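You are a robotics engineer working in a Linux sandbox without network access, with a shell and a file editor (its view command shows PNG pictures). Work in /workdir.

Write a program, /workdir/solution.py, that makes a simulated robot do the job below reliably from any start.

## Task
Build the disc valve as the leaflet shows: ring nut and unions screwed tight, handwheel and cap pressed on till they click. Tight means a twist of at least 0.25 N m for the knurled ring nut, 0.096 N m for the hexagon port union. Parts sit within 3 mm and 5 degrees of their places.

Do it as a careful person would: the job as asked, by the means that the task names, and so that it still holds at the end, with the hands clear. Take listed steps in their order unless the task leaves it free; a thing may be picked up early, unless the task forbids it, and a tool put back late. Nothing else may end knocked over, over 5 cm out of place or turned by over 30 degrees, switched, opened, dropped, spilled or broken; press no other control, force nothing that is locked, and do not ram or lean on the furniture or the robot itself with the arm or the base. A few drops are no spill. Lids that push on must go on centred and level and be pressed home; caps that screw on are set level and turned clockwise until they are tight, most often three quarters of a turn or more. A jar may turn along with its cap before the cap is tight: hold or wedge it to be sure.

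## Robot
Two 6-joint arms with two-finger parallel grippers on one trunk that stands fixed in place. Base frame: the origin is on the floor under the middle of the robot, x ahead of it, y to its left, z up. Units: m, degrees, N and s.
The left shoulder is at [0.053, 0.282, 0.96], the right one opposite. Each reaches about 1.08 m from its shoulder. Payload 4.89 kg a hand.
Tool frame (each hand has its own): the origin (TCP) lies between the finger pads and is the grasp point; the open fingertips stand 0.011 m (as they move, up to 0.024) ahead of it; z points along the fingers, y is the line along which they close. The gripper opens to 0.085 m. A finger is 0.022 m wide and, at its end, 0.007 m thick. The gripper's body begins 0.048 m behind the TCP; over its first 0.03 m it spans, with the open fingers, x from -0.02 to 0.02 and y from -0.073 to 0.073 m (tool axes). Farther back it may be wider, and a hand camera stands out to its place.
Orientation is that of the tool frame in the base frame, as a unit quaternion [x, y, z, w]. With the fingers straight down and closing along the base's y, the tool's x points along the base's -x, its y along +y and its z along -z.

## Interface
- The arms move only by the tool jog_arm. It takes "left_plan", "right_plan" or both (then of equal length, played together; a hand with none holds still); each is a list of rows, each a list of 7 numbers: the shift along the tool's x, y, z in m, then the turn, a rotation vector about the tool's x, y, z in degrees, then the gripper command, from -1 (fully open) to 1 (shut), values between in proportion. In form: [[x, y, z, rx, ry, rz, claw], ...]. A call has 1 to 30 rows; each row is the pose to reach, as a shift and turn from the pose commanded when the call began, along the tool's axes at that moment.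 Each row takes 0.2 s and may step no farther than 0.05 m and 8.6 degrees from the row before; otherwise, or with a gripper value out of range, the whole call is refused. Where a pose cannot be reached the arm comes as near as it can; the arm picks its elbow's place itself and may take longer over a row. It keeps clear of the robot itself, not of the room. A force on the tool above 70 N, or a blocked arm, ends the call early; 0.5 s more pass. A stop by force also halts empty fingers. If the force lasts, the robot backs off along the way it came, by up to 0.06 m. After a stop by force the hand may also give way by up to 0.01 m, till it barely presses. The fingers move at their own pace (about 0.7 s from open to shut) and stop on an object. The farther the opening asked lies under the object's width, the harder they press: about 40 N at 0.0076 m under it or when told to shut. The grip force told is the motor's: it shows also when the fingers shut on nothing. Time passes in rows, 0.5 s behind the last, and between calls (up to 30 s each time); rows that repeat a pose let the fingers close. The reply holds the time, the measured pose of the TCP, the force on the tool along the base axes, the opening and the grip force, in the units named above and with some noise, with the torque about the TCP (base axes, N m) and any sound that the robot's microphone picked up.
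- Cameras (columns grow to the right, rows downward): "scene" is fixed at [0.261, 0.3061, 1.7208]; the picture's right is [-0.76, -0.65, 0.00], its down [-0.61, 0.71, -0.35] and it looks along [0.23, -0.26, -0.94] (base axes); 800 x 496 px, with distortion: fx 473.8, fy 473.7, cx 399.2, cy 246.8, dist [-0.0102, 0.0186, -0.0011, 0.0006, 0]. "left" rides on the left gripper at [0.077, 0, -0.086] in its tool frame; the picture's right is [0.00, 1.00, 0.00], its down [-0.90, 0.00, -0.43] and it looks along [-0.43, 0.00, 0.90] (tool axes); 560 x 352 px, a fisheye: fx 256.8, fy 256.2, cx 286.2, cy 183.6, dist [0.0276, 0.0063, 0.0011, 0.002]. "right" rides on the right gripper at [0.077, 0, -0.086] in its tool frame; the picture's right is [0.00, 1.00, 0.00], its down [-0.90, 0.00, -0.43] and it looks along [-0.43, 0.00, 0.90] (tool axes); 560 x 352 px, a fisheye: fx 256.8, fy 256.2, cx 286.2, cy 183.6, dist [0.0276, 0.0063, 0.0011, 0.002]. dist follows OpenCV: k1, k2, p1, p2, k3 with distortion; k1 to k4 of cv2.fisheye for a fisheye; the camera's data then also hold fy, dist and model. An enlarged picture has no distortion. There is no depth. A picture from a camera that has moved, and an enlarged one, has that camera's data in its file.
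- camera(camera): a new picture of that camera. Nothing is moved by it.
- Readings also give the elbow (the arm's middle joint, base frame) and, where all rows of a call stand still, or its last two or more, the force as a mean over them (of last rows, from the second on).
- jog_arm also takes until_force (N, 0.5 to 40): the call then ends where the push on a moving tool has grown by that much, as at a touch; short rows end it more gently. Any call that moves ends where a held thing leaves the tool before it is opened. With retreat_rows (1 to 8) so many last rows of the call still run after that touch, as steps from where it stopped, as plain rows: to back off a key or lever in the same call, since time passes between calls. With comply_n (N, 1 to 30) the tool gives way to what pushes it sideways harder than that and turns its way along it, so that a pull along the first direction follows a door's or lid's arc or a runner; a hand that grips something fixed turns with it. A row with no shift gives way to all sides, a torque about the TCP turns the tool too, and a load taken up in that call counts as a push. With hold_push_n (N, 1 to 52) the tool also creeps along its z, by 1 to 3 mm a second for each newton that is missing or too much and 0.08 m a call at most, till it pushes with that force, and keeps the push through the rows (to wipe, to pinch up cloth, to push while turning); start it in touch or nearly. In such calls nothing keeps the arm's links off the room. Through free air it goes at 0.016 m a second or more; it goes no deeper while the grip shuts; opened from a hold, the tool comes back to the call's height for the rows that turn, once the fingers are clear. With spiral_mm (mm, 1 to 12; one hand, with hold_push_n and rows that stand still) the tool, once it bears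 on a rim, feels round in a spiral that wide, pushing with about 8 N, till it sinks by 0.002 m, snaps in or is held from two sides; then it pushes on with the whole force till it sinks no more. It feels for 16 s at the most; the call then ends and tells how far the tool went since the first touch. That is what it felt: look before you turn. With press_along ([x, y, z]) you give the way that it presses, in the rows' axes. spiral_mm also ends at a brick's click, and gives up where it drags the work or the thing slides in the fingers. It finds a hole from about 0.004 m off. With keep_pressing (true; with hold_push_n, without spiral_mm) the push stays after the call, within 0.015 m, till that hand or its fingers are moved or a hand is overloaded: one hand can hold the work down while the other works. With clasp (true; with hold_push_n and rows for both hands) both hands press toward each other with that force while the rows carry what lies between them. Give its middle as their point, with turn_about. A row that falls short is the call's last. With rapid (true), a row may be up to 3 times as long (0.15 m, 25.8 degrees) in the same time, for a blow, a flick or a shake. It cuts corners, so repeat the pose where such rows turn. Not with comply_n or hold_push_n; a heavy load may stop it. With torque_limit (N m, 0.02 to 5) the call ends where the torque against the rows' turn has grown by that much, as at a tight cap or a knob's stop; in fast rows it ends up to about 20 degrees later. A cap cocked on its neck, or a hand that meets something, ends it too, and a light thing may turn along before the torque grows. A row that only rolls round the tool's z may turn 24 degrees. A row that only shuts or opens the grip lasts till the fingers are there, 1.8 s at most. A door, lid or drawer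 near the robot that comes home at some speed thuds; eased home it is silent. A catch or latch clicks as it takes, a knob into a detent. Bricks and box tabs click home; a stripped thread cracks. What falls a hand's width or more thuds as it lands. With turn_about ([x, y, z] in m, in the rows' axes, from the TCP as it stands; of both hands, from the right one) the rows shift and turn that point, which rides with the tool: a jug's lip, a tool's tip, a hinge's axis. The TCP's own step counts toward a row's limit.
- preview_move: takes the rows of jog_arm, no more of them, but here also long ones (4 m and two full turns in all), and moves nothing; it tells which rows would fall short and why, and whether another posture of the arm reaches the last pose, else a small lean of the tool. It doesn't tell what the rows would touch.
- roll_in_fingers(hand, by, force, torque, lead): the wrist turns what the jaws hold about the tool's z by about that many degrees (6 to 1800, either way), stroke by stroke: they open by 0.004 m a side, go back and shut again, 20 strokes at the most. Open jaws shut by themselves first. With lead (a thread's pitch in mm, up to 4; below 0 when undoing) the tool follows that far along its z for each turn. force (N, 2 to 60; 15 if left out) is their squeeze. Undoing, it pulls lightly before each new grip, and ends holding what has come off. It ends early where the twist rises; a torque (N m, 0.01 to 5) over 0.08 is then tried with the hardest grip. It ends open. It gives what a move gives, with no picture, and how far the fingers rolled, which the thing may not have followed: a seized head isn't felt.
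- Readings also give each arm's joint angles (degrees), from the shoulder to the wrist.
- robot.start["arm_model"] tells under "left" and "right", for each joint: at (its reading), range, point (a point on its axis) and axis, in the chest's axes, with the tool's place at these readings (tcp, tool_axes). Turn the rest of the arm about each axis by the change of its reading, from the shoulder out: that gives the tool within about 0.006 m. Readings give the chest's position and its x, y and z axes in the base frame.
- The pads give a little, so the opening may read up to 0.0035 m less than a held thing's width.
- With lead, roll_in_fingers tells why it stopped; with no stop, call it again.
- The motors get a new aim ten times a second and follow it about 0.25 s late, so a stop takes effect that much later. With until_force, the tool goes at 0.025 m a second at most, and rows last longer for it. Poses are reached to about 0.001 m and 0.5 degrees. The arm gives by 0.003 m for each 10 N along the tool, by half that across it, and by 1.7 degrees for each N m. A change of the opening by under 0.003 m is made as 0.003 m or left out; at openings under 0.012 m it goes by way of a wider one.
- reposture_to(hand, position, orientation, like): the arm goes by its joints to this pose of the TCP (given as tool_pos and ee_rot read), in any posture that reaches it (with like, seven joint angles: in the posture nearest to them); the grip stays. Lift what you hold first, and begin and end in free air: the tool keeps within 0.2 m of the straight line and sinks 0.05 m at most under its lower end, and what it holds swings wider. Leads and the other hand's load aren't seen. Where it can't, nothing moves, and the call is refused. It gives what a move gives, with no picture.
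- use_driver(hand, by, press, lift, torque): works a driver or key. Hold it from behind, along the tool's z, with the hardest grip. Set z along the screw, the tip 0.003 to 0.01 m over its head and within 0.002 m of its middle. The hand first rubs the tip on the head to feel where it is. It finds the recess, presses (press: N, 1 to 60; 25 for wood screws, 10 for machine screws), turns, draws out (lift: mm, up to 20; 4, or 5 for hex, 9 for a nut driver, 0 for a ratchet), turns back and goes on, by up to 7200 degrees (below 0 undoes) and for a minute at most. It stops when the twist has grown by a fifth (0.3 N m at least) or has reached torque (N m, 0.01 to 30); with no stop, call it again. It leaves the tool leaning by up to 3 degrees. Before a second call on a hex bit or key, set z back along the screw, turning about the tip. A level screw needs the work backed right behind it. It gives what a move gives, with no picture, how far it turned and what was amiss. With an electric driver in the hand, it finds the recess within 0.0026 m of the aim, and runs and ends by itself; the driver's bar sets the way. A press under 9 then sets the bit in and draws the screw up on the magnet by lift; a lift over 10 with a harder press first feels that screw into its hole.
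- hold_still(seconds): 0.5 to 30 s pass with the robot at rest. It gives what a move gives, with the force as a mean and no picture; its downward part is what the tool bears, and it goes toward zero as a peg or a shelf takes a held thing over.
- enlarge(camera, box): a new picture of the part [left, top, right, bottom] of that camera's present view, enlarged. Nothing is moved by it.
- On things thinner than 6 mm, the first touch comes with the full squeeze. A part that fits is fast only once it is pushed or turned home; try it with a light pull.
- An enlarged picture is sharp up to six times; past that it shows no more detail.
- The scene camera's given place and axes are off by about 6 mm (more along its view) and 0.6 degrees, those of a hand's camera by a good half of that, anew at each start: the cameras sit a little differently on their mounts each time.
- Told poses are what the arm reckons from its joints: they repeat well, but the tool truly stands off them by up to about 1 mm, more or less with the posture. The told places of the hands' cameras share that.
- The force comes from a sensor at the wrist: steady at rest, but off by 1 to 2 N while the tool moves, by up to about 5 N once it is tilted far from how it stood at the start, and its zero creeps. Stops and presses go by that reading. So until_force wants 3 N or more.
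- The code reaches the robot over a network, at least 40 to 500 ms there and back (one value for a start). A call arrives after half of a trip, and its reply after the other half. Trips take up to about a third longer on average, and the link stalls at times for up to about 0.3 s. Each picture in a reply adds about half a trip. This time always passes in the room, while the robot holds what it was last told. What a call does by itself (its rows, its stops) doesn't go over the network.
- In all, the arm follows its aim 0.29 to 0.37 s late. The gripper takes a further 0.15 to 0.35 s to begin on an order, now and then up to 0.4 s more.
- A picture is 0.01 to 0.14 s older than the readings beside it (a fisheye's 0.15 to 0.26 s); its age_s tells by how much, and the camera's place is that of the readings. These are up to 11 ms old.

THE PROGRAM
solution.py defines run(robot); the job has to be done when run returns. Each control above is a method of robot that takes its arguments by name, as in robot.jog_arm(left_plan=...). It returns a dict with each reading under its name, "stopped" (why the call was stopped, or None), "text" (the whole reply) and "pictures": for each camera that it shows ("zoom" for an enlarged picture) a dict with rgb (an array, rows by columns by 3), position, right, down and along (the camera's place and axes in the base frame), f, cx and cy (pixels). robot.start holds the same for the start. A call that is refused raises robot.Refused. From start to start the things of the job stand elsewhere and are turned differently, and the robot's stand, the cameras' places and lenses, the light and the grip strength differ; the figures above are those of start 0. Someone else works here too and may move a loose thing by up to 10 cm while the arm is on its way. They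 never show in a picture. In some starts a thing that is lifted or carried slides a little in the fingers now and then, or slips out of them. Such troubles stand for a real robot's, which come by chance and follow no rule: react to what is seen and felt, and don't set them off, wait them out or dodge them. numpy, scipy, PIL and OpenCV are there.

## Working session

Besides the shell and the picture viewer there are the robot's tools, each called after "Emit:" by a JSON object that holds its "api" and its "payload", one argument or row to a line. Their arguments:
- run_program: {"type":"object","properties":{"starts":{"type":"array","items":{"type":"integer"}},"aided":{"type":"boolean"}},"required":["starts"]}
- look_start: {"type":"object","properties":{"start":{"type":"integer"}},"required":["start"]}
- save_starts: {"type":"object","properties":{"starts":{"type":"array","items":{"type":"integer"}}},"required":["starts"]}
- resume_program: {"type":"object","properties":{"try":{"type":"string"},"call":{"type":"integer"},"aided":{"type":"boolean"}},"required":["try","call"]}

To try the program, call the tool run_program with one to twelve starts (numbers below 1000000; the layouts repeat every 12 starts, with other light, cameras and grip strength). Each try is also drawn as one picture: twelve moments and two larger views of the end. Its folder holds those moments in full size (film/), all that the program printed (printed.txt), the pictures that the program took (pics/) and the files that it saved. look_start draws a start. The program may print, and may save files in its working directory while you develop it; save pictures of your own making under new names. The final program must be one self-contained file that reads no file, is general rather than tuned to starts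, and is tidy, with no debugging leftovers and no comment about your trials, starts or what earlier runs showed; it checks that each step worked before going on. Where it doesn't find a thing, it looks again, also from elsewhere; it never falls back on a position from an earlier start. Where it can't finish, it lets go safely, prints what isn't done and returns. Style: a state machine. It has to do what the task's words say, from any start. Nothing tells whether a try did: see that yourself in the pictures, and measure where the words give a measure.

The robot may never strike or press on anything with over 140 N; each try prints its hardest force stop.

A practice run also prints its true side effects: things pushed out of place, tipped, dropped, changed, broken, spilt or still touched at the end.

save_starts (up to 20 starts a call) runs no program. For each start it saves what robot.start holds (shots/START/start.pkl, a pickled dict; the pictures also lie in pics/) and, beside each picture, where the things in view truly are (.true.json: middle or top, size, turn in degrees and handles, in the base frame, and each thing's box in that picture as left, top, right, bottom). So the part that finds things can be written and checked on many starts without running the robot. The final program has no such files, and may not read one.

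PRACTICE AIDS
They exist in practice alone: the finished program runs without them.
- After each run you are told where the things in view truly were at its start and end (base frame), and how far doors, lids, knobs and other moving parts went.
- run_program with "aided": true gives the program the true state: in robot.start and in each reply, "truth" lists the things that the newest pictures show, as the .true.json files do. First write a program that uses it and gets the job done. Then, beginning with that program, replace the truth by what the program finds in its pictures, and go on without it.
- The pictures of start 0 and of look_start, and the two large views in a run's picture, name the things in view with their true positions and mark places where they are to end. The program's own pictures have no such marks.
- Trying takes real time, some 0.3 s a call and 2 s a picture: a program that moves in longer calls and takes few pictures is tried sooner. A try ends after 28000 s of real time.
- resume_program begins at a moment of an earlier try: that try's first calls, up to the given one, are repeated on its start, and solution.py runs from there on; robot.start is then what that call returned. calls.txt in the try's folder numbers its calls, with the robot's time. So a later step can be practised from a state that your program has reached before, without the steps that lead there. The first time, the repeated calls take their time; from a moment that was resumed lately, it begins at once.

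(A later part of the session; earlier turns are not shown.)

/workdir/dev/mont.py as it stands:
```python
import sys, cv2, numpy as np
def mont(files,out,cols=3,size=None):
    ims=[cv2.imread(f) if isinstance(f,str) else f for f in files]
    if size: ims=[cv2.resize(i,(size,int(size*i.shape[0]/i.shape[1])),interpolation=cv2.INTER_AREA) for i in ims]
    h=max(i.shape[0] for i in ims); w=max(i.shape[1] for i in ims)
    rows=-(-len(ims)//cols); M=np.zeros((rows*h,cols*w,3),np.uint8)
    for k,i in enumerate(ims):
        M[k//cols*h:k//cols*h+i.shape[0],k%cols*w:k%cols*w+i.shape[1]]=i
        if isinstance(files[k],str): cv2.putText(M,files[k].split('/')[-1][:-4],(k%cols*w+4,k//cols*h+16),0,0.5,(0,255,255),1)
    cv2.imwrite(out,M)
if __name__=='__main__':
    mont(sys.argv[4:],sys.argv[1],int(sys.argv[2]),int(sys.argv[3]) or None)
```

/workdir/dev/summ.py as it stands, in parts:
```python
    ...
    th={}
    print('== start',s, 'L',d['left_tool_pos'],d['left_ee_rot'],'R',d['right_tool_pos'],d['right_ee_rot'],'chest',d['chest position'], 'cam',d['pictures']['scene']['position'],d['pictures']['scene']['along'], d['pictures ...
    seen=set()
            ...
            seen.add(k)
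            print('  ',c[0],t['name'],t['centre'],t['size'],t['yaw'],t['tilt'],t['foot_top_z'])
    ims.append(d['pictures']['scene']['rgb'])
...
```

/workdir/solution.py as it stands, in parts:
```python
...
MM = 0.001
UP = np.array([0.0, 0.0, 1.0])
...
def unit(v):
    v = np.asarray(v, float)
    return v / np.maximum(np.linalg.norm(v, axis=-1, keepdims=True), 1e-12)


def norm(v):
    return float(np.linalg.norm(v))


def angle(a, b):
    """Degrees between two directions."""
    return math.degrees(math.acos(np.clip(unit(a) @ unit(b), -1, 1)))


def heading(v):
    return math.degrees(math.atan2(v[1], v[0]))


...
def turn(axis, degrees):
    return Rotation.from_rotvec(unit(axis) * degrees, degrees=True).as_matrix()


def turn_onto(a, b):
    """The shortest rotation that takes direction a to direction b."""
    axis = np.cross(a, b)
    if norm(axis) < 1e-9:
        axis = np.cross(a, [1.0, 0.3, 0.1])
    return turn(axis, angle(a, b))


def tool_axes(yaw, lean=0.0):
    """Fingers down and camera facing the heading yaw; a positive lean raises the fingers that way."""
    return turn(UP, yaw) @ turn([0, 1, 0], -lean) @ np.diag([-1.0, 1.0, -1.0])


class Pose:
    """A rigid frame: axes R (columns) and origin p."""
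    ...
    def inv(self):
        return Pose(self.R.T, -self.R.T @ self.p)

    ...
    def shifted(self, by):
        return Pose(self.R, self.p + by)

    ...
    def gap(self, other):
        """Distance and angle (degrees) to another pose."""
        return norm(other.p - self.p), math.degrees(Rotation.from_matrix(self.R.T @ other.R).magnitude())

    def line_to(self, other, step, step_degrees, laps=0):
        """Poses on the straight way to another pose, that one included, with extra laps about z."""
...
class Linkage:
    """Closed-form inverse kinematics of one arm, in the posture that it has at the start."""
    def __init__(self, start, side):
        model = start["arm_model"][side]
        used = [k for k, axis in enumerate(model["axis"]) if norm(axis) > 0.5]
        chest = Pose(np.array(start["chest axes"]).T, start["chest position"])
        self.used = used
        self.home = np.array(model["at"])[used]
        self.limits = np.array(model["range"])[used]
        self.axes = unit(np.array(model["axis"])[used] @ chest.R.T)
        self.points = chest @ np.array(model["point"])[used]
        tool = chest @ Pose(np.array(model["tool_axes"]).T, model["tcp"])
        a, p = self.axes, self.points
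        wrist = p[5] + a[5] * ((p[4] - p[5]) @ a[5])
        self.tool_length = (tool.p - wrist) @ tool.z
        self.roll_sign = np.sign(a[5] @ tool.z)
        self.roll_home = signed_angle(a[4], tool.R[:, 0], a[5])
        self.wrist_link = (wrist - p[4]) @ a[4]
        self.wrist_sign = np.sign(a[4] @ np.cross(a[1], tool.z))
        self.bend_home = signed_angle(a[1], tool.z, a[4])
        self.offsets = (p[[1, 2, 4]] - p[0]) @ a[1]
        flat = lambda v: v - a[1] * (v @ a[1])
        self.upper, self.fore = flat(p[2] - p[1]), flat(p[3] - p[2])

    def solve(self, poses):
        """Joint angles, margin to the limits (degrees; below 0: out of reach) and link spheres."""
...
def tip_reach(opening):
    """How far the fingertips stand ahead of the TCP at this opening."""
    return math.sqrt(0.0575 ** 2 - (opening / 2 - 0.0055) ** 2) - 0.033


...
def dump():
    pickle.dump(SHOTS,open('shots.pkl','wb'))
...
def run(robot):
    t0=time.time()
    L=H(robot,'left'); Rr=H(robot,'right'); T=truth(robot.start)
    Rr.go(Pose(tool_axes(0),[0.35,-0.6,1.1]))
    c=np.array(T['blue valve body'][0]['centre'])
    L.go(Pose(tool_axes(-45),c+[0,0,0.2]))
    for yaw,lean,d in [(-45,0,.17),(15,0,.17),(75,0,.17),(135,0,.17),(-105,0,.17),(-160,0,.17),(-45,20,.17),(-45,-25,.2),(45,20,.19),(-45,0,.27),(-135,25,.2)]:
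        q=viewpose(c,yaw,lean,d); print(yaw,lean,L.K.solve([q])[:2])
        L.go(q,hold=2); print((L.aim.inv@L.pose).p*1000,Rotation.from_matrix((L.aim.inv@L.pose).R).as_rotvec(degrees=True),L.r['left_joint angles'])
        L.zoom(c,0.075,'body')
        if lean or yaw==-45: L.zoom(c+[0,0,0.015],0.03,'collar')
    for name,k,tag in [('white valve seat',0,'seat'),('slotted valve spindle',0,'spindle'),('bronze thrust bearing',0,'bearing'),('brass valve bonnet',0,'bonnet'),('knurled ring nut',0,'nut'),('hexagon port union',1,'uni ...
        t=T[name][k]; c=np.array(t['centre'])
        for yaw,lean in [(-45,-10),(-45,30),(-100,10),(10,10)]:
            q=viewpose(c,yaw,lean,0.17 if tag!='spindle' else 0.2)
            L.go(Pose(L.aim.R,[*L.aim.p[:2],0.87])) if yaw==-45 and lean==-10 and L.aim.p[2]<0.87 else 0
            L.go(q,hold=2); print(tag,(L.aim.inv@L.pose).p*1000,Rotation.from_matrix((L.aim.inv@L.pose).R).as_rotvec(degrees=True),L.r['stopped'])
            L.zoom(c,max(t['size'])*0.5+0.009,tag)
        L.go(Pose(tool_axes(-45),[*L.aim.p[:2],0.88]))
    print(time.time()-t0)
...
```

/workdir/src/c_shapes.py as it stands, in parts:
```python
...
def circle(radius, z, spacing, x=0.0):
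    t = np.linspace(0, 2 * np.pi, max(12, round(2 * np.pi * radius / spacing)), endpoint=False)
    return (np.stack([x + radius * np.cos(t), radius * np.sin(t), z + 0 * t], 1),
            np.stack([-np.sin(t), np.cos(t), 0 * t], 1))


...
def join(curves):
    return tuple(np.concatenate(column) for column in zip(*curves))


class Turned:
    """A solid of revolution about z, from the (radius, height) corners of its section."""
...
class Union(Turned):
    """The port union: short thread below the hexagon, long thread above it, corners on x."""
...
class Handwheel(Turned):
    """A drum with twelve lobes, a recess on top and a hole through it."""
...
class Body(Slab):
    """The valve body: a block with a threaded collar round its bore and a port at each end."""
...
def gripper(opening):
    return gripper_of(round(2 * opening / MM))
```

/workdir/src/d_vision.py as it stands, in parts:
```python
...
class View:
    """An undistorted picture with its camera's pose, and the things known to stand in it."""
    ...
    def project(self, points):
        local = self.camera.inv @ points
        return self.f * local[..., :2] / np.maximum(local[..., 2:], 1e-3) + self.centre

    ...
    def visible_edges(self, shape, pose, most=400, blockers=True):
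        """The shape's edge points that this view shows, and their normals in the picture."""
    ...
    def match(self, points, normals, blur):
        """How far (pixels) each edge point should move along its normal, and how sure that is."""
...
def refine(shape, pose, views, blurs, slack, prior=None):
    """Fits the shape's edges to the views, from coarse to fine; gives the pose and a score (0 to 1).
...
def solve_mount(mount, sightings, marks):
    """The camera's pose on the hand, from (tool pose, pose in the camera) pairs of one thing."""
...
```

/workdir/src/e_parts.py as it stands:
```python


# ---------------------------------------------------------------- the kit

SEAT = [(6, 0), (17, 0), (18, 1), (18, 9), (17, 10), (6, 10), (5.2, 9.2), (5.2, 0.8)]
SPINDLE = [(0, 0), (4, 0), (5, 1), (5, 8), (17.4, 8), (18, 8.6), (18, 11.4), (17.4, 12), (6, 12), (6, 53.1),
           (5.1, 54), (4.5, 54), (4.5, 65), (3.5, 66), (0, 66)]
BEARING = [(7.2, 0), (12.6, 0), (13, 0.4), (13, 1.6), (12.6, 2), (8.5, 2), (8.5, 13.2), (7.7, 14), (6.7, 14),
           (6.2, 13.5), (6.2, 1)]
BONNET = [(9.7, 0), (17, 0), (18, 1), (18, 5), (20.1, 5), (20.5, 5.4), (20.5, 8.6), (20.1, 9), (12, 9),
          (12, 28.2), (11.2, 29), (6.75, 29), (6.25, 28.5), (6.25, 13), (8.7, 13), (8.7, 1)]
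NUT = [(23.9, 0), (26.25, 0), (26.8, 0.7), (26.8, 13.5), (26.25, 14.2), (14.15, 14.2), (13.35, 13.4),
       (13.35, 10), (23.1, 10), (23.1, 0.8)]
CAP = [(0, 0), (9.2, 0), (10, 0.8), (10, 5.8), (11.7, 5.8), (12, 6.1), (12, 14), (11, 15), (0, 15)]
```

View /workdir/dev/a.png

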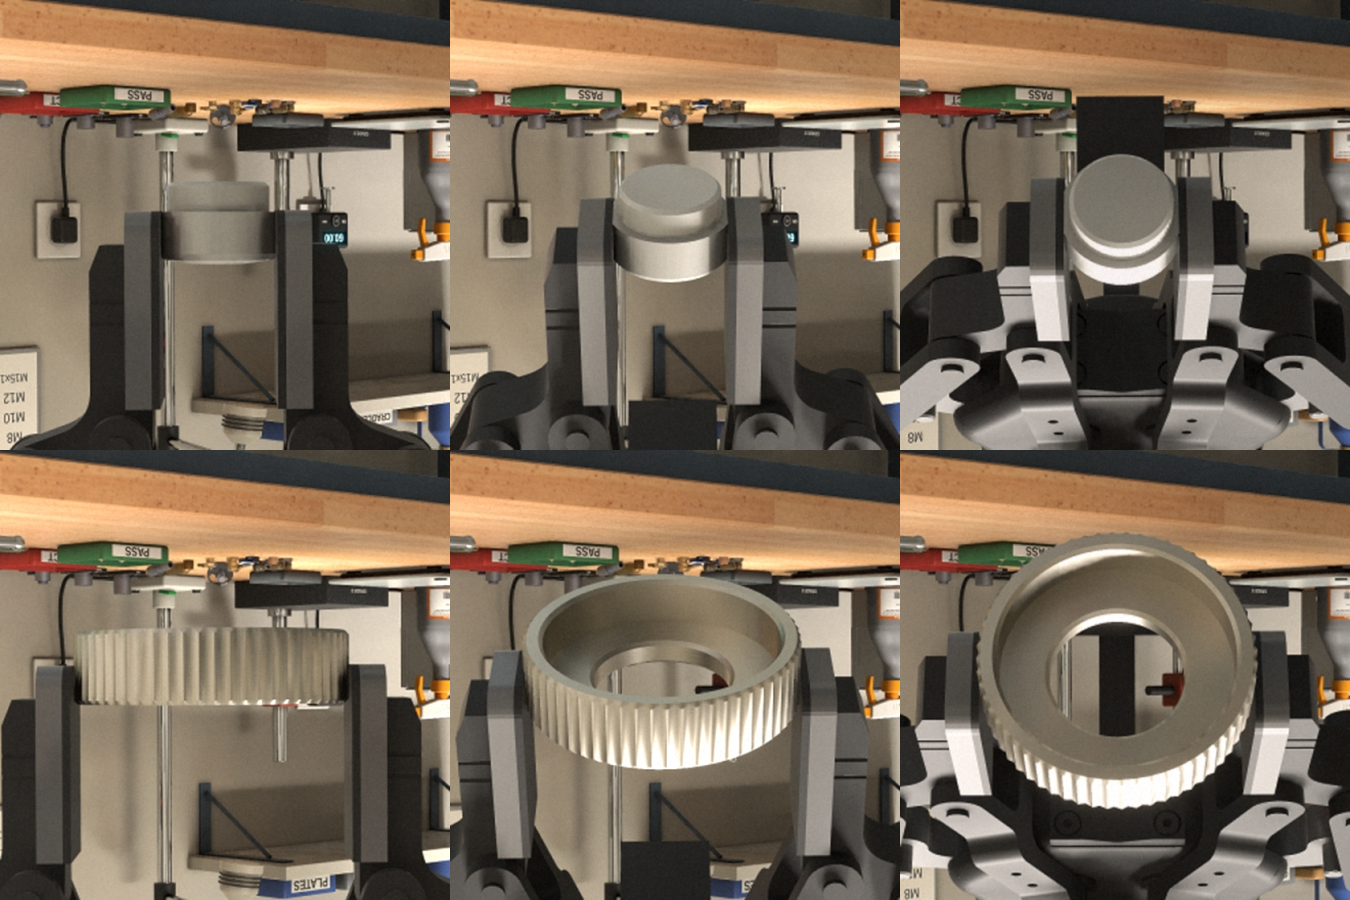

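```bash
cd /workdir && python3 - <<'E'
s=open('src/e_parts.py').read()
s=s[:s.index('NUT =')]+'''NUT = [(23.9, 0), (26.15, 0), (26.8, 0.8), (26.8, 13.4), (26.15, 14.2), (14.15, 14.2), (13.35, 13.4),
       (13.35, 10), (23.1, 10), (23.1, 0.8)]
CAP = [(0, 0), (9.2, 0), (10, 0.8), (10, 5.8), (12, 5.8), (12, 13.9), (11, 15.1), (0, 15.1)]
'''
open('src/e_parts.py','w').write(s)
E
cat > src/f_hand.py <<'E'


# ---------------------------------------------------------------- one arm with its gripper and camera

def camera_of(picture):
    axes = np.stack([picture["right"], picture["down"], picture["along"]], 1)
    return Pose(Rotation.from_matrix(axes).as_matrix(), picture["position"])


class Hand:
    """Turns poses into rows for one arm, and keeps its latest readings."""

    WIDEST = 0.085

    def __init__(self, robot, side):
        self.robot, self.side = robot, side
        self.linkage = Linkage(robot.start, side)
        self.note(robot.start)
        self.lens = robot.start["pictures"][side]
        self.told_mount = self.mount = self.pose.inv @ camera_of(self.lens)
        self.claw = -1.0

    def note(self, reply):
        side = self.side
        self.reply = reply
        self.pose = Pose(Rotation.from_quat(reply[side + "_ee_rot"]).as_matrix(), reply[side + "_tool_pos"])
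        self.opening = reply[side + "_opening"]
        self.force = np.array(reply.get(side + "_mean force", reply[side + "_contact_force"]))
        self.torque = np.array(reply[side + "_wrist_torque"])
        self.stopped = reply.get("stopped")

    def play(self, poses, **options):
        """Runs through the poses, a row each; tells whether the arm got to the end unstopped."""
        base = self.pose
        for first in range(0, len(poses), 30):
            steps = [base.inv @ pose for pose in poses[first:first + 30]]
            rows = [[*step.p.tolist(), *Rotation.from_matrix(step.R).as_rotvec(degrees=True).tolist(), self.claw]
                    for step in steps]
            self.note(self.robot.jog_arm(**{self.side + "_plan": rows}, **options))
            base = base @ steps[-1]
            distance, degrees = base.gap(self.pose)
            if self.stopped or ((distance > 6 * MM or degrees > 3) and "hold_push_n" not in options):
                return False
        return True

    def way_to(self, goal, step, start=None):
        """Poses straight to the goal, rolling the way that keeps the wrist within its range."""
        start = start or self.pose
        for laps in (0, 1, -1):
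            poses = start.line_to(goal, step, 8.0, laps)
            if np.abs(np.diff(self.linkage.solve([start] + poses)[0], axis=0)).max() < 45:
                return poses
        return None

    def glide(self, goal, step=0.02, rest=0, **options):
        poses = self.way_to(goal, step)
        return poses is not None and self.play(poses + [goal] * rest, **options)

    def grip(self, opening):
        self.claw = float(np.clip(1 - 2 * opening / self.WIDEST, -1, 1))
        self.play([self.pose])

    def rest(self, seconds=0.5):
        self.note(self.robot.hold_still(seconds=seconds))

    def pixel(self, point):
        """Where the fisheye shows this point."""
        x, y, z = (self.pose @ self.mount).inv @ point
        off = math.atan2(math.hypot(x, y), z)
        bent = off * (1 + sum(k * off ** (2 * n + 2) for n, k in enumerate(self.lens["dist"][:4])))
        return (bent * unit([x, y]) * [self.lens["f"], self.lens.get("fy", self.lens["f"])]
                + [self.lens["cx"], self.lens["cy"]])

    def photo(self, point, radius):
        """An enlarged picture of the ball round the point, and the tool's pose when it was taken."""
        frame = np.array(self.lens["rgb"].shape[1::-1])
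        half = self.lens["f"] * math.atan(radius / norm(point - self.pose @ self.mount.p))
        half = int(np.clip(half, frame[0] / 14, frame[1] / 2))
        middle = np.clip(np.round(self.pixel(point)), half, frame - half).astype(int)
        box = [*(middle - half).tolist(), *(middle + half).tolist()]
        picture = self.robot.enlarge(camera=self.side, box=box)["pictures"]["zoom"]
        tool = Pose(camera_of(picture).R @ self.told_mount.R.T, self.pose.p)
        view = View(picture["rgb"], picture["f"], (picture["cx"], picture["cy"]), tool @ self.mount)
        view.blockers.append((gripper(self.opening), tool))
        return view, tool

    def viewpoint(self, point, yaw, lean, distance, aside=0.0):
        """The tool pose that has the point before the camera, aside degrees off its axis from the fingers."""
        camera = Pose(tool_axes(yaw, lean)) @ self.mount
        sight = camera.R @ turn([1, 0, 0], aside) @ UP
        return Pose(tool_axes(yaw, lean), point - distance * sight - camera.p)
E
cat > dev/x0.py <<'E'

import pickle,time,os
np.set_printoptions(precision=2,suppress=True,linewidth=200)
def truth(r):
    T={}
    for t in r['truth']: T.setdefault(t['name'],[]).append(t)
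    return T
def brief(h,tag=''):
    print(f"{tag}: t={h.reply['clock']} z={(h.pose.p[2]-.74)*1000:.1f} xy={h.pose.p[:2]*1000} yaw={heading(-h.pose.R[:,0]):.1f} F={h.force} T={h.torque} w={h.opening*1000:.1f} g={h.reply[h.side+'_gripper_force']} stop={h.stopped}")
def said(h):
    print('   TEXT:',' | '.join(l for l in h.reply['text'].split('\n') if not l.startswith(('left_','right_','chest','clock'))))
NP=[0]
def draw(view,shape,pose,text):
    im=np.ascontiguousarray(view.rgb[...,::-1]).astype(np.uint8)
    pts,n=view.visible_edges(shape,pose)
    if len(pts):
        _,w=view.match(pts,n,1.5)
        for p,k in zip(view.project(pts),w): cv2.circle(im,tuple(np.round(p*16).astype(int)),14,(0,255,0) if k>0.3 else (255,0,255),-1,cv2.LINE_AA,4)
    cv2.putText(im,text,(5,50),0,.7,(0,255,255),2); NP[0]+=1; cv2.imwrite(f'fit{NP[0]:03d}.jpg',im)
SH=dict(seat=Turned(SEAT),spindle=Turned(SPINDLE),bearing=Turned(BEARING),bonnet=Turned(BONNET),nut=Turned(NUT,smooth=(2,3)),wheel=Handwheel(),cap=Turned(CAP),union=Union(),body=Body())
NAME=dict(seat='white valve seat',spindle='slotted valve spindle',bearing='bronze thrust bearing',bonnet='brass valve bonnet',nut='knurled ring nut',wheel='red valve handwheel',cap='white handwheel cap',union='hexagon port union',body='blue valve body')
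HOME=dict(seat=16,spindle=18,bearing=30,bonnet=33,nut=32,union=17,wheel=72,cap=85)
FINE=[1.2,.7,.4,.25,.15]
class X:
    def __init__(s,robot):
        if 'arm_model' not in robot.start or robot.start['clock']>0:
            now=robot.start; st=pickle.load(open('/workdir/dev/xstate.pkl','rb'))
            class Fake: start=st['start']
            s.h=Hand(Fake,'left'); s.h.robot=robot; s.h.mount=Pose(*st['mount']); s.body=Pose(*st['body']); s.T=st['T']
            s.h.note(now if 'left_tool_pos' in now else robot.hold_still(seconds=.5))
            s.h.claw=1.0 if s.h.reply['left_gripper_force']>10 else 1-2*s.h.opening/.085
            return
        s.T=truth(robot.start); h=s.h=Hand(robot,'left'); Hand(robot,'right').glide(Pose(tool_axes(0),[.3,-.55,1.1]),.045)
        t=s.T[NAME['body']][0]; c=np.array(t['centre']); P=Pose(turn(UP,t['yaw']),[c[0],c[1],.74]); sights=[]
        for yaw,lean in [(-45,0),(-45,22),(-45,-25),(60,0),(-150,0)]:
            h.glide(h.viewpoint(c,yaw,lean,.19),.045,2); v,T=h.photo(c,.078)
            Q,sc=refine(SH['body'],P,[v],[4,3,2]+FINE[:-1],[20,20,20,3,3,3]); sights.append((T,v.camera.inv@Q))
        h.mount,s.body,e=solve_mount(h.mount,sights,np.array([[-60,0,24],[60,0,24],[0,25,24],[0,-25,24]])*MM)
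        s.body=Pose(turn(UP,heading(s.body.R[:,0])),s.body.p); print('calib',h.mount.p*1000,s.body.p*1000,e)
        pickle.dump(dict(start=robot.start,mount=(h.mount.R,h.mount.p),body=(s.body.R,s.body.p),T=s.T),open('xstate.pkl','wb'))
    def up(s,z=.87): s.h.glide(Pose(s.h.pose.R,[*s.h.pose.p[:2],max(z,s.h.pose.p[2])]),.02)
    def over(s,goal,z=.87,rest=0):
        s.up(z); s.h.glide(Pose(goal.R,[*goal.p[:2],max(z,goal.p[2])]),.04); s.h.glide(goal,.02,rest)
    def pick(s,n,tipz,width,P=None,yaw=-45):
        h,sh=s.h,SH[n]
        if P is None:
            t=s.T[NAME[n]][0]; P=Pose(turn(UP,t['yaw']),[*t['centre'][:2],t['foot_top_z'][0]])
        G=Pose(tool_axes(yaw),P.p+UP*(tipz*MM+tip_reach(width*MM)))
        h.grip(width*MM+.016); s.over(G.shifted(UP*(.03+sh.height-tipz*MM)),rest=2)
        v,T=h.photo(P@sh.middle,sh.size+.008); P,sc=refine(sh,P,[v],FINE,[3,3,.2,.3,.3,10]); draw(v,sh,P,f'{n} {sc:.2f}')
        G=Pose(G.R,P.p+UP*(tipz*MM+tip_reach(width*MM))); h.glide(G,.012,1); h.grip(0); brief(h,'pick '+n)
        s.held=h.pose.inv@P; s.up()
    def measure(s,n,entry,x=0,yaw=-45):
        """goes over the place; returns the tool pose at home"""
        h,sh=s.h,SH[n]
        def home():
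            z=s.held.z; R=turn_onto(tool_axes(yaw)@z,UP)@tool_axes(yaw)
            return Pose(R,s.body@[x,0,HOME[n]*MM]-R@s.held.p)
        s.over(home().shifted(UP*(entry-HOME[n]+12)*MM),rest=2)
        v,T=h.photo(h.pose@s.held@sh.middle,sh.size+.008); v.camera=h.mount; v.blockers=[(gripper(h.opening+.001),Pose())]
        H,sc=refine(sh,s.held,[v],FINE,[1.5,.3,1,.5,2,5]); draw(v,sh,H,f'held {n} {sc:.2f}'); print('held',sc,(H.p-s.held.p)*1000,angle(H.z,s.held.z),angle(H.z,-UP)); s.held=H
        s.look_body([(sh,h.pose@H)])
        return home()
    def look_body(s,bl=()):
        v,T=s.h.photo(s.body@[0,0,.024],.072); v.blockers+=list(bl)
        B,sc=refine(SH['body'],s.body,[v],[2]+FINE[:-1],[3,3,.2,.05,.05,3]); draw(v,SH['body'],B,f'body {sc:.2f}'); print('body',sc,(B.p-s.body.p)*1000,heading(B.R[:,0])); s.body=B
    def check(s,n,x=0,dz=0,yaw=-45):
        h,sh=s.h,SH[n]; P=s.body@Pose(None,[x,0,(HOME[n]+dz)*MM]); c=P@sh.middle
        s.over(h.viewpoint(c,yaw,0,.17+sh.height/2),rest=2); v,T=h.photo(c,sh.size+.012); v.blockers.append((SH['body'],s.body))
        best=max((refine(sh,Pose(turn(UP,a),P.p+UP*d*MM),[v],FINE,[.3,.3,6,3,3,10]) for d in (-2,0,2,4,7) for a in (np.arange(0,sh.period,10) if sh.period else [0])),key=lambda a:a[1])
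        draw(v,sh,best[0],f'check {n} {best[1]:.2f}'); print('check',n,round(best[1],2),(s.body.inv@best[0]).p*1000,'tilt',round(angle(best[0].z,UP),1),'yaw',round(heading(best[0].R[:,0]),1)); return best[0]
E
cat > dev/x1.py <<'E'
def run(robot):
    s=X(robot); h=s.h
    for n,tipz,w,entry,stop in [('seat',4.5,36,38,34),('spindle',42,12,38,18),('bearing',4,17,84,30),('bonnet',12,24,84,33)]:
        s.pick(n,tipz,w); G=s.measure(n,entry)
        h.glide(G.shifted(UP*(entry-HOME[n]+3)*MM),.01,2); brief(h,'above')
        if n=='bearing': stop=35
        h.glide(G.shifted(UP*(stop-HOME[n]-(0 if n in('seat','bearing') else 2))*MM),.004,until_force=8); brief(h,'in'); said(h); print('depth',((h.pose@s.held).p-s.body.p)*1000)
        h.grip(w*MM+.008); said(h); s.up(); s.check(n)
    n='nut'; s.pick(n,3,54); G=s.measure(n,84)
    h.glide(G.shifted(UP*.012),.01,2); brief(h,'above')
    h.glide(G,.002,until_force=6); brief(h,'in'); said(h); print('depth',((h.pose@s.held).p-s.body.p)*1000)
    h.rest(); brief(h,'rest')
E
cat > dev/mk.sh <<'E'
#!/bin/sh
cd /workdir; cat src/[a-f]_*.py dev/x0.py "$@" > solution.py
E
chmod +x dev/mk.sh; dev/mk.sh dev/x1.py; python3 -c "import solution"
```

```text
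(no output)
```

Emit:
{"api": "run_program", "payload": {
  "starts": [0],
  "aided": true
}}

```text
start 0: the program ran to its end; ended at 161 s after 111 calls; force stops 0; side effects: valve nut is still touched; picture: runs/010_start0/film.png
truly, at the start (base frame, m): blue valve body middle [0.514, 0.05, 0.759], turned -134.0 degrees; white valve seat middle [0.604, 0.021, 0.761], turned 126.0 degrees; slotted valve spindle middle [0.566, -0.141, 0.781], turned -24.0 degrees; bronze thrust bearing middle [0.423, 0.047, 0.763], turned -79.0 degrees; brass valve bonnet middle [0.614, -0.093, 0.771], turned 148.0 degrees; knurled ring nut middle [0.363, 0.124, 0.747], turned 145.0 degrees; hexagon port union middle [0.431, 0.141, 0.749], turned 135.0 degrees; hexagon port union middle [0.314, 0.056, 0.748], turned 37.0 degrees; red valve handwheel middle [0.484, -0.091, 0.765], turned 135.0 degrees; white handwheel cap middle [0.474, 0.213, 0.748], turned 29.0 degrees; steel plug gauge middle [0.547, 0.229, 0.78], turned 169.0 degrees; steel ring gauge middle [0.619, 0.308, 0.751], turned -121.0 degrees; wooden gauge case middle [0.704, 0.136, 0.753], turned -135.0 degrees; disc valve leaflet middle [0.778, -0.127, 0.873], turned -135.0 degrees; black kit board middle [0.587, -0.066, 0.748], turned -135.0 degrees; black kit board middle [0.434, 0.088, 0.748], turned -135.0 degrees
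truly, at the end (base frame, m): blue valve body middle [0.514, 0.049, 0.759], turned -134.0 degrees; white valve seat middle [0.514, 0.049, 0.761], turned 128.0 degrees; slotted valve spindle middle [0.514, 0.049, 0.791], turned -24.0 degrees; bronze thrust bearing middle [0.514, 0.049, 0.777], turned -79.0 degrees; brass valve bonnet middle [0.514, 0.049, 0.787], turned 148.0 degrees; knurled ring nut middle [0.514, 0.049, 0.785], turned 145.0 degrees; hexagon port union middle [0.431, 0.141, 0.749], turned 135.0 degrees; hexagon port union middle [0.314, 0.056, 0.748], turned 37.0 degrees; red valve handwheel middle [0.484, -0.091, 0.765], turned 135.0 degrees; white handwheel cap middle [0.474, 0.213, 0.748], turned 29.0 degrees; black kit board middle [0.434, 0.088, 0.748], turned -135.0 degrees; black kit board middle [0.587, -0.066, 0.748], turned -135.0 degrees; steel plug gauge middle [0.547, 0.229, 0.78], turned 169.0 degrees; wooden gauge case middle [0.704, 0.136, 0.753], turned -135.0 degrees; steel ring gauge middle [0.619, 0.308, 0.751], turned -121.0 degrees; disc valve leaflet middle [0.778, -0.127, 0.873], turned -135.0 degrees
21  0.04 18.69] tilt 0.1 yaw 0.1
pick bearing: t=89.3 z=44.9 xy=[421.7  47.6] yaw=-44.7 F=[-0.18 -0.82  0.17] T=[0.1  0.03 0.02] w=16.8 g=39.9 stop=None
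held 0.6636177785469164 [ 0.03 -0.03 -0.16] 0.24702460652304717 0.37506292310811756
body 0.6673449975743517 [-0.05 -0.21  0.12] -133.97875513595383
above: t=97.3 z=115.9 xy=[513.4  49.6] yaw=-44.7 F=[-0.85 -0.69 -0.53] T=[ 0.07 -0.19  0.02] w=16.8 g=40.0 stop=None
in: t=100.8 z=64.3 xy=[514.1  49.7] yaw=-45.0 F=[-0.9 -0.2  0. ] T=[ 0.03 -0.13  0.01] w=16.8 g=39.7 stop=None
   TEXT: left joints allow a turn about the tool's z of: [150.0, -190.0]
depth [ 0.62 -0.28 35.28]
   TEXT: left joints allow a turn about the tool's z of: [150.0, -190.0]
check bearing 0.53 [-0.19  0.05 30.26] tilt 0.3 yaw -5.7
pick bonnet: t=117.5 z=52.5 xy=[614.  -93.2] yaw=-45.0 F=[ 0.26 -0.2  -0.66] T=[0.03 0.03 0.02] w=24.0 g=40.2 stop=None
held 0.6458536765283382 [ 0.07  0.09 -0.33] 0.08373942612594946 0.39219115811365424
body 0.6832261297260223 [ 0.04 -0.   -0.  ] -133.99163443570927
above: t=125.7 z=123.7 xy=[513.7  49.2] yaw=-45.0 F=[ 0.14 -0.6  -0.93] T=[0.11 0.   0.  ] w=24.0 g=39.4 stop=None
in: t=129.5 z=69.0 xy=[514.7  48.9] yaw=-45.0 F=[-1.  -0.1  2.2] T=[ 0.03 -0.03 -0.01] w=24.0 g=39.5 stop=None
   TEXT: left joints allow a turn about the tool's z of: [150.0, -190.0]
depth [ 0.47 -0.45 32.57]
   TEXT: left joints allow a turn about the tool's z of: [150.0, -190.0]
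check bonnet 0.5 [-0.15  0.14 33.85] tilt 0.3 yaw 5.3
pick nut: t=148.3 z=23.9 xy=[362.7 123.9] yaw=-45.0 F=[-0.01 -0.61  0.28] T=[0.08 0.01 0.02] w=54.0 g=39.5 stop=None
held 0.670060706476707 [ 0.29  0.03 -0.05] 0.12662559567862924 0.05089581813303663
body 0.522099467627578 [ 0.11  0.02 -0.07] -133.98700245399885
above: t=158.0 z=68.1 xy=[513.9  49.2] yaw=-45.0 F=[-0.69 -0.31 -1.16] T=[ 0.03 -0.11  0.02] w=54.0 g=39.0 stop=None
in: t=159.9 z=61.5 xy=[513.7  49.4] yaw=-45.0 F=[-0.1  0.2  0.1] T=[-0.03  0.03  0.01] w=54.0 g=38.7 stop=stopped in row 6 (left hand): the force on the tool changed by as much as was asked; the commanded pose now lies on the row's line, as far along as the tool got
   TEXT: left joints allow a turn about the tool's z of: [150.0, -190.0] | stopped in row 6 (left hand): the force on the tool changed by as much as was asked; the commanded pose now lies on the row's line, as far along as the tool got
depth [-0.86  0.08 37.45]
rest: t=161.1 z=61.5 xy=[513.7  49.4] yaw=-45.0 F=[0.19 0.12 0.44] T=[-0.04  0.07  0.02] w=54.0 g=39.5 stop=None
```

```bash
cd /workdir && cp runs/010_start0/xstate.pkl dev/ && head -24 runs/010_start0/printed.txt && tail -5 runs/010_start0/calls.txt && python3 dev/mont.py dev/a.png 5 340 runs/010_start0/fit*.jpg
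```

```text
calib [ 75.25  -3.42 -82.54] [514.46  49.8  740.11] 0.11379518867275926
pick seat: t=35.0 z=44.3 xy=[604.2  21.7] yaw=-44.7 F=[ 0.42 -0.18  0.36] T=[0.02 0.06 0.02] w=35.6 g=39.7 stop=None
held 0.6524024764640987 [ 0.04  0.64 -0.22] 0.051179283782084965 0.0426071793023964
body 0.6720871803515649 [-0.12  0.11 -0.05] -133.98546720310404
above: t=43.4 z=69.0 xy=[514.7  50. ] yaw=-44.7 F=[-0.62  0.23 -0.34] T=[-0.06 -0.14  0.01] w=35.6 g=39.1 stop=None
in: t=44.6 z=61.9 xy=[514.   49.7] yaw=-45.2 F=[0.1 0.8 0. ] T=[-0.12 -0.04  0.02] w=35.6 g=39.5 stop=None
   TEXT: left joints allow a turn about the tool's z of: [150.0, -190.0]
depth [-0.28 -0.09 33.8 ]
   TEXT: left joints allow a turn about the tool's z of: [150.0, -190.0]
check seat 0.74 [ 0.39 -0.09 16.14] tilt 0.0 yaw -0.5
pick spindle: t=62.2 z=74.1 xy=[ 565.3 -141.3] yaw=-44.9 F=[ 0.29 -0.24  0.14] T=[ 0.07 -0.03  0.02] w=11.6 g=39.7 stop=None
held 0.4886763140022211 [ 0.02 -0.26 -0.38] 0.19365663583013704 0.4488180396287009
body 0.677804329654072 [-0.11 -0.22  0.11] -133.99643568491314
above: t=70.3 z=107.6 xy=[513.7  50.1] yaw=-45.4 F=[-1.03 -0.25 -0.7 ] T=[-0.01 -0.19  0.01] w=11.6 g=39.8 stop=None
in: t=72.7 z=83.9 xy=[514.4  49.2] yaw=-44.9 F=[ 0.1 -0.5  0.3] T=[0.1  0.02 0.02] w=11.6 g=39.6 stop=stopped in row 7 (left hand): the force on the tool changed by as much as was asked; the commanded pose now lies on the row's line, as far along as the tool got
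   TEXT: left joints allow a turn about the tool's z of: [150.0, -190.0] | stopped in row 7 (left hand): the force on the tool changed by as much as was asked; the commanded pose now lies on the row's line, as far along as the tool got
depth [ 0.23 -0.57 18.03]
   TEXT: left joints allow a turn about the tool's z of: [150.0, -190.0]
check spindle 0.54 [ 0.21  0.04 18.69] tilt 0.1 yaw 0.1
pick bearing: t=89.3 z=44.9 xy=[421.7  47.6] yaw=-44.7 F=[-0.18 -0.82  0.17] T=[0.1  0.03 0.02] w=16.8 g=39.9 stop=None
held 0.6636177785469164 [ 0.03 -0.03 -0.16] 0.24702460652304717 0.37506292310811756
body 0.6673449975743517 [-0.05 -0.21  0.12] -133.97875513595383
above: t=97.3 z=115.9 xy=[513.4  49.6] yaw=-44.7 F=[-0.85 -0.69 -0.53] T=[ 0.07 -0.19  0.02] w=16.8 g=40.0 stop=None
in: t=100.8 z=64.3 xy=[514.1  49.7] yaw=-45.0 F=[-0.9 -0.2  0. ] T=[ 0.03 -0.13  0.01] w=16.8 g=39.7 stop=None
107 155.0 s enlarge
108 155.3 s enlarge
109 158.0 s jog_arm
110 159.9 s jog_arm
111 161.1 s hold_still
```

View /workdir/dev/a.png

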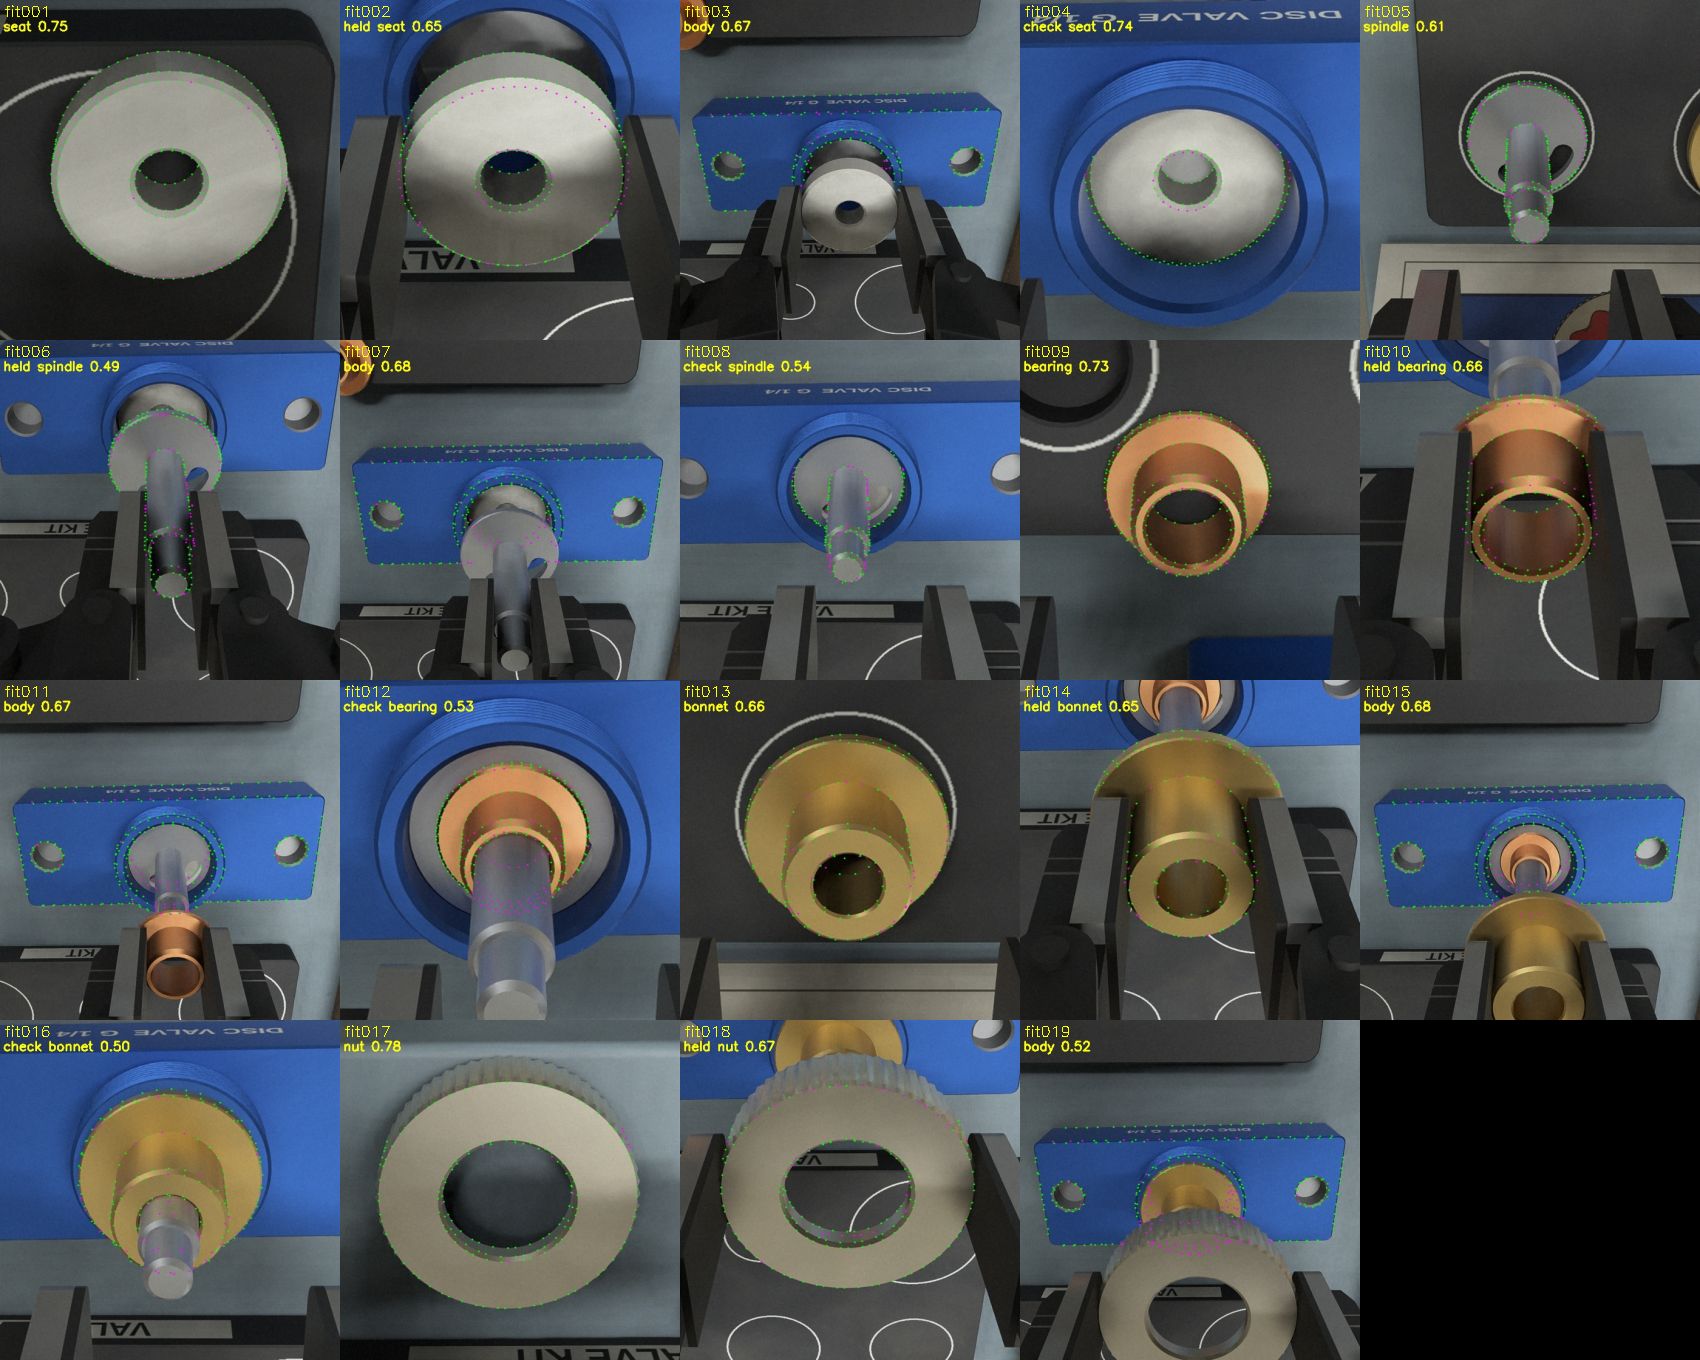

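```bash
cd /workdir && cat > dev/x2.py <<'E'
def roll(h,deg,step=20,**kw):
    n=math.ceil(abs(deg)/step); h.play([h.pose@Pose(turn(UP,deg*(k+1)/n)) for k in range(n)],**kw)
def run(robot):
    s=X(robot); h=s.h; h.claw=1.0
    brief(h,'start')
    roll(h,90,15,hold_push_n=8,torque_limit=.4); brief(h,'turn'); said(h)
    for k in range(8):
        h.grip(.064); roll(h,-180,23); h.grip(0); brief(h,'regrip')
        roll(h,180,15,hold_push_n=10,torque_limit=.4); brief(h,'turn'); said(h)
        if h.stopped: break
    h.rest(); brief(h,'rest')
    h.grip(.064); s.up(); s.check('nut'); s.look_body()
E
dev/mk.sh dev/x2.py
```

```text
(no output)
```

Emit:
{"api": "resume_program", "payload": {
  "try": "010_start0",
  "call": 111,
  "aided": true
}}

```text
start 0: the program ran to its end; ended at 260 s after 41 calls; force stops 0; side effects: none; picture: runs/011_start0/film.png
truly, at the start (base frame, m): blue valve body middle [0.514, 0.05, 0.759], turned -134.0 degrees; white valve seat middle [0.604, 0.021, 0.761], turned 126.0 degrees; slotted valve spindle middle [0.566, -0.141, 0.781], turned -24.0 degrees; bronze thrust bearing middle [0.423, 0.047, 0.763], turned -79.0 degrees; brass valve bonnet middle [0.614, -0.093, 0.771], turned 148.0 degrees; knurled ring nut middle [0.363, 0.124, 0.747], turned 145.0 degrees; hexagon port union middle [0.431, 0.141, 0.749], turned 135.0 degrees; hexagon port union middle [0.314, 0.056, 0.748], turned 37.0 degrees; red valve handwheel middle [0.484, -0.091, 0.765], turned 135.0 degrees; white handwheel cap middle [0.474, 0.213, 0.748], turned 29.0 degrees; steel plug gauge middle [0.547, 0.229, 0.78], turned 169.0 degrees; steel ring gauge middle [0.619, 0.308, 0.751], turned -121.0 degrees; wooden gauge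 case middle [0.704, 0.136, 0.753], turned -135.0 degrees; disc valve leaflet middle [0.778, -0.127, 0.873], turned -135.0 degrees; black kit board middle [0.587, -0.066, 0.748], turned -135.0 degrees; black kit board middle [0.434, 0.088, 0.748], turned -135.0 degrees
truly, at the end (base frame, m): blue valve body middle [0.522, 0.055, 0.759], turned 50.0 degrees; white valve seat middle [0.522, 0.055, 0.761], turned -60.0 degrees; slotted valve spindle middle [0.522, 0.055, 0.791], turned 165.0 degrees; bronze thrust bearing middle [0.522, 0.055, 0.777], turned 113.0 degrees; brass valve bonnet middle [0.522, 0.055, 0.787], turned -31.0 degrees; knurled ring nut middle [0.522, 0.055, 0.781], turned 170.0 degrees; hexagon port union middle [0.414, 0.159, 0.748], turned 139.0 degrees; hexagon port union middle [0.314, 0.056, 0.748], turned 37.0 degrees; red valve handwheel middle [0.486, -0.092, 0.765], turned 133.0 degrees; white handwheel cap middle [0.474, 0.213, 0.748], turned 29.0 degrees; black kit board middle [0.423, 0.109, 0.748], turned -131.0 degrees; black kit board middle [0.59, -0.072, 0.748], turned -137.0 degrees; steel plug gauge middle [0.547, 0.229, 0.78], turned 169.0 degrees; wooden gauge case middle [0.704, 0.136, 0.753], turned -135.0 degrees; steel ring gauge middle [0.619, 0.308, 0.751], turned -121.0 degrees; disc valve leaflet middle [0.778, -0.127, 0.873], turned -135.0 degrees
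1] yaw=45.0 F=[-0.16 -0.82  0.31] T=[0.11 0.02 0.01] w=54.0 g=39.6 stop=None
turn: t=182.7 z=53.4 xy=[514.1  49. ] yaw=-134.8 F=[-1.9  0.4 10.3] T=[0.14 0.12 0.05] w=54.0 g=39.3 stop=None
   TEXT: left joints allow a turn about the tool's z of: [60.0, -280.0]
regrip: t=189.3 z=49.9 xy=[513.6  49.2] yaw=45.2 F=[-0.26 -0.94  0.48] T=[0.16 0.03 0.03] w=53.6 g=39.1 stop=None
turn: t=192.6 z=49.1 xy=[513.8  49.5] yaw=-134.8 F=[-2.9  2.4  9.9] T=[-0.22 -0.09  0.06] w=53.6 g=39.5 stop=None
   TEXT: left joints allow a turn about the tool's z of: [60.0, -280.0]
regrip: t=199.0 z=45.4 xy=[513.6  49.5] yaw=45.0 F=[-0.75  0.34  0.  ] T=[-0.07 -0.18 -0.03] w=53.6 g=39.1 stop=None
turn: t=202.3 z=44.4 xy=[513.8  49. ] yaw=-134.8 F=[-4.1  1.6 10.7] T=[-0.05 -0.18  0.06] w=53.6 g=39.0 stop=None
   TEXT: left joints allow a turn about the tool's z of: [60.0, -280.0]
regrip: t=209.4 z=41.2 xy=[513.5  49.7] yaw=45.0 F=[-0.6  -0.63  0.78] T=[ 0.23 -0.14  0.  ] w=53.6 g=39.7 stop=None
turn: t=213.4 z=40.3 xy=[514.8  49.3] yaw=-134.4 F=[-2.6 -0.3 12.7] T=[-0.07 -0.25  0.29] w=53.6 g=40.2 stop=None
   TEXT: left joints allow a turn about the tool's z of: [60.0, -280.0]
regrip: t=220.7 z=38.4 xy=[514.1  49.2] yaw=45.2 F=[-0.21  0.12  3.13] T=[-0.04 -0.35 -0.04] w=53.2 g=39.5 stop=None
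turn: t=224.8 z=36.9 xy=[515.1  49.4] yaw=-134.4 F=[0.7 0.3 9.9] T=[ 0.19 -0.12  0.32] w=53.2 g=39.3 stop=None
   TEXT: left joints allow a turn about the tool's z of: [60.0, -280.0]
regrip: t=231.1 z=35.7 xy=[513.9  49.5] yaw=45.0 F=[-1.37  0.45  6.25] T=[-0.07 -0.16  0.03] w=53.2 g=39.6 stop=stopped in row 1 (left hand): the held thing left the tool; the commanded pose is now the measured one
turn: t=235.2 z=35.7 xy=[514.5  49.7] yaw=-134.3 F=[-4.8 -0.3 14.7] T=[ 0.6  -0.39  0.29] w=53.2 g=40.0 stop=None
   TEXT: left joints allow a turn about the tool's z of: [60.0, -280.0]
regrip: t=242.5 z=36.1 xy=[514.7  49.1] yaw=44.8 F=[-0.01 -1.61  9.98] T=[ 0.36  0.   -0.03] w=53.6 g=37.2 stop=stopped in row 1 (left hand): the held thing left the tool; the commanded pose is now the measured one
turn: t=247.8 z=35.6 xy=[515.7  48.6] yaw=-134.7 F=[ 0.9 -0.2  8. ] T=[0.08 0.15 0.11] w=53.6 g=37.6 stop=None
   TEXT: left joints allow a turn about the tool's z of: [60.0, -280.0]
rest: t=248.9 z=35.6 xy=[515.5  48.7] yaw=-134.8 F=[-0.37  1.13  8.46] T=[-0.29 -0.17  0.14] w=53.6 g=36.7 stop=None
check nut 0.05 [-0.12  0.24 32.66] tilt 2.4 yaw -0.5
body 0.21630140523106858 [ 1.43 -0.95  0.03] -130.26030743541773
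```

```bash
cd /workdir && head -5 runs/011_start0/printed.txt; cat > dev/x2.py <<'E'
def roll(h,deg,step=20,dz=0,hold=0,**kw):
    n=math.ceil(abs(deg)/step); P=[h.pose@Pose(turn(UP,deg*(k+1)/n),[0,0,dz*(k+1)/n]) for k in range(n)]; h.play(P+P[-1:]*hold,**kw)
def nutz(s):
    h=s.h; sh=SH['nut']; P=s.body@Pose(None,[0,0,.034]); v,T=h.photo(P@sh.middle,.036)
    Q,sc=max((refine(sh,P.shifted(UP*d*MM),[v],FINE,[.3,.3,6,1,1,10]) for d in (-2,0,2,4)),key=lambda a:a[1])
    print('  nut',round(sc,2),(s.body.inv@Q).p*1000); s.look_body([(sh,Q)])
def run(robot):
    s=X(robot); h=s.h; h.claw=1.0
    brief(h,'start'); z0=h.pose.p[2]
    roll(h,90,15,hold_push_n=5,torque_limit=.1); brief(h,'turn'); said(h)
    for k in range(8):
        h.grip(.064); brief(h,'open'); nutz(s); roll(h,-180,23,dz=h.pose.p[2]-z0+.003); h.grip(0); brief(h,'regrip')
        roll(h,180,12,hold_push_n=5,torque_limit=.1); brief(h,'turn'); said(h)
        if h.stopped: break
    h.rest(); brief(h,'rest'); nutz(s)
E
dev/mk.sh dev/x2.py
```

```text
start: t=161.1 z=61.5 xy=[513.7  49.4] yaw=-45.0 F=[0.19 0.12 0.44] T=[-0.04  0.07  0.02] w=54.0 g=39.6 stop=None
turn: t=163.2 z=61.1 xy=[513.6  49.3] yaw=-134.8 F=[-1.9  0.6  7.7] T=[0.04 0.07 0.07] w=54.0 g=39.7 stop=None
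   TEXT: left joints allow a turn about the tool's z of: [60.0, -280.0]
regrip: t=169.6 z=58.3 xy=[513.9  49.1] yaw=45.0 F=[-0.08 -0.03 -0.01] T=[-0.01 -0.03  0.02] w=54.0 g=39.9 stop=None
turn: t=172.8 z=57.5 xy=[514.2  49.2] yaw=-134.8 F=[-2.6  1.7  9.9] T=[-0.08 -0.01  0.06] w=54.0 g=39.2 stop=None
```

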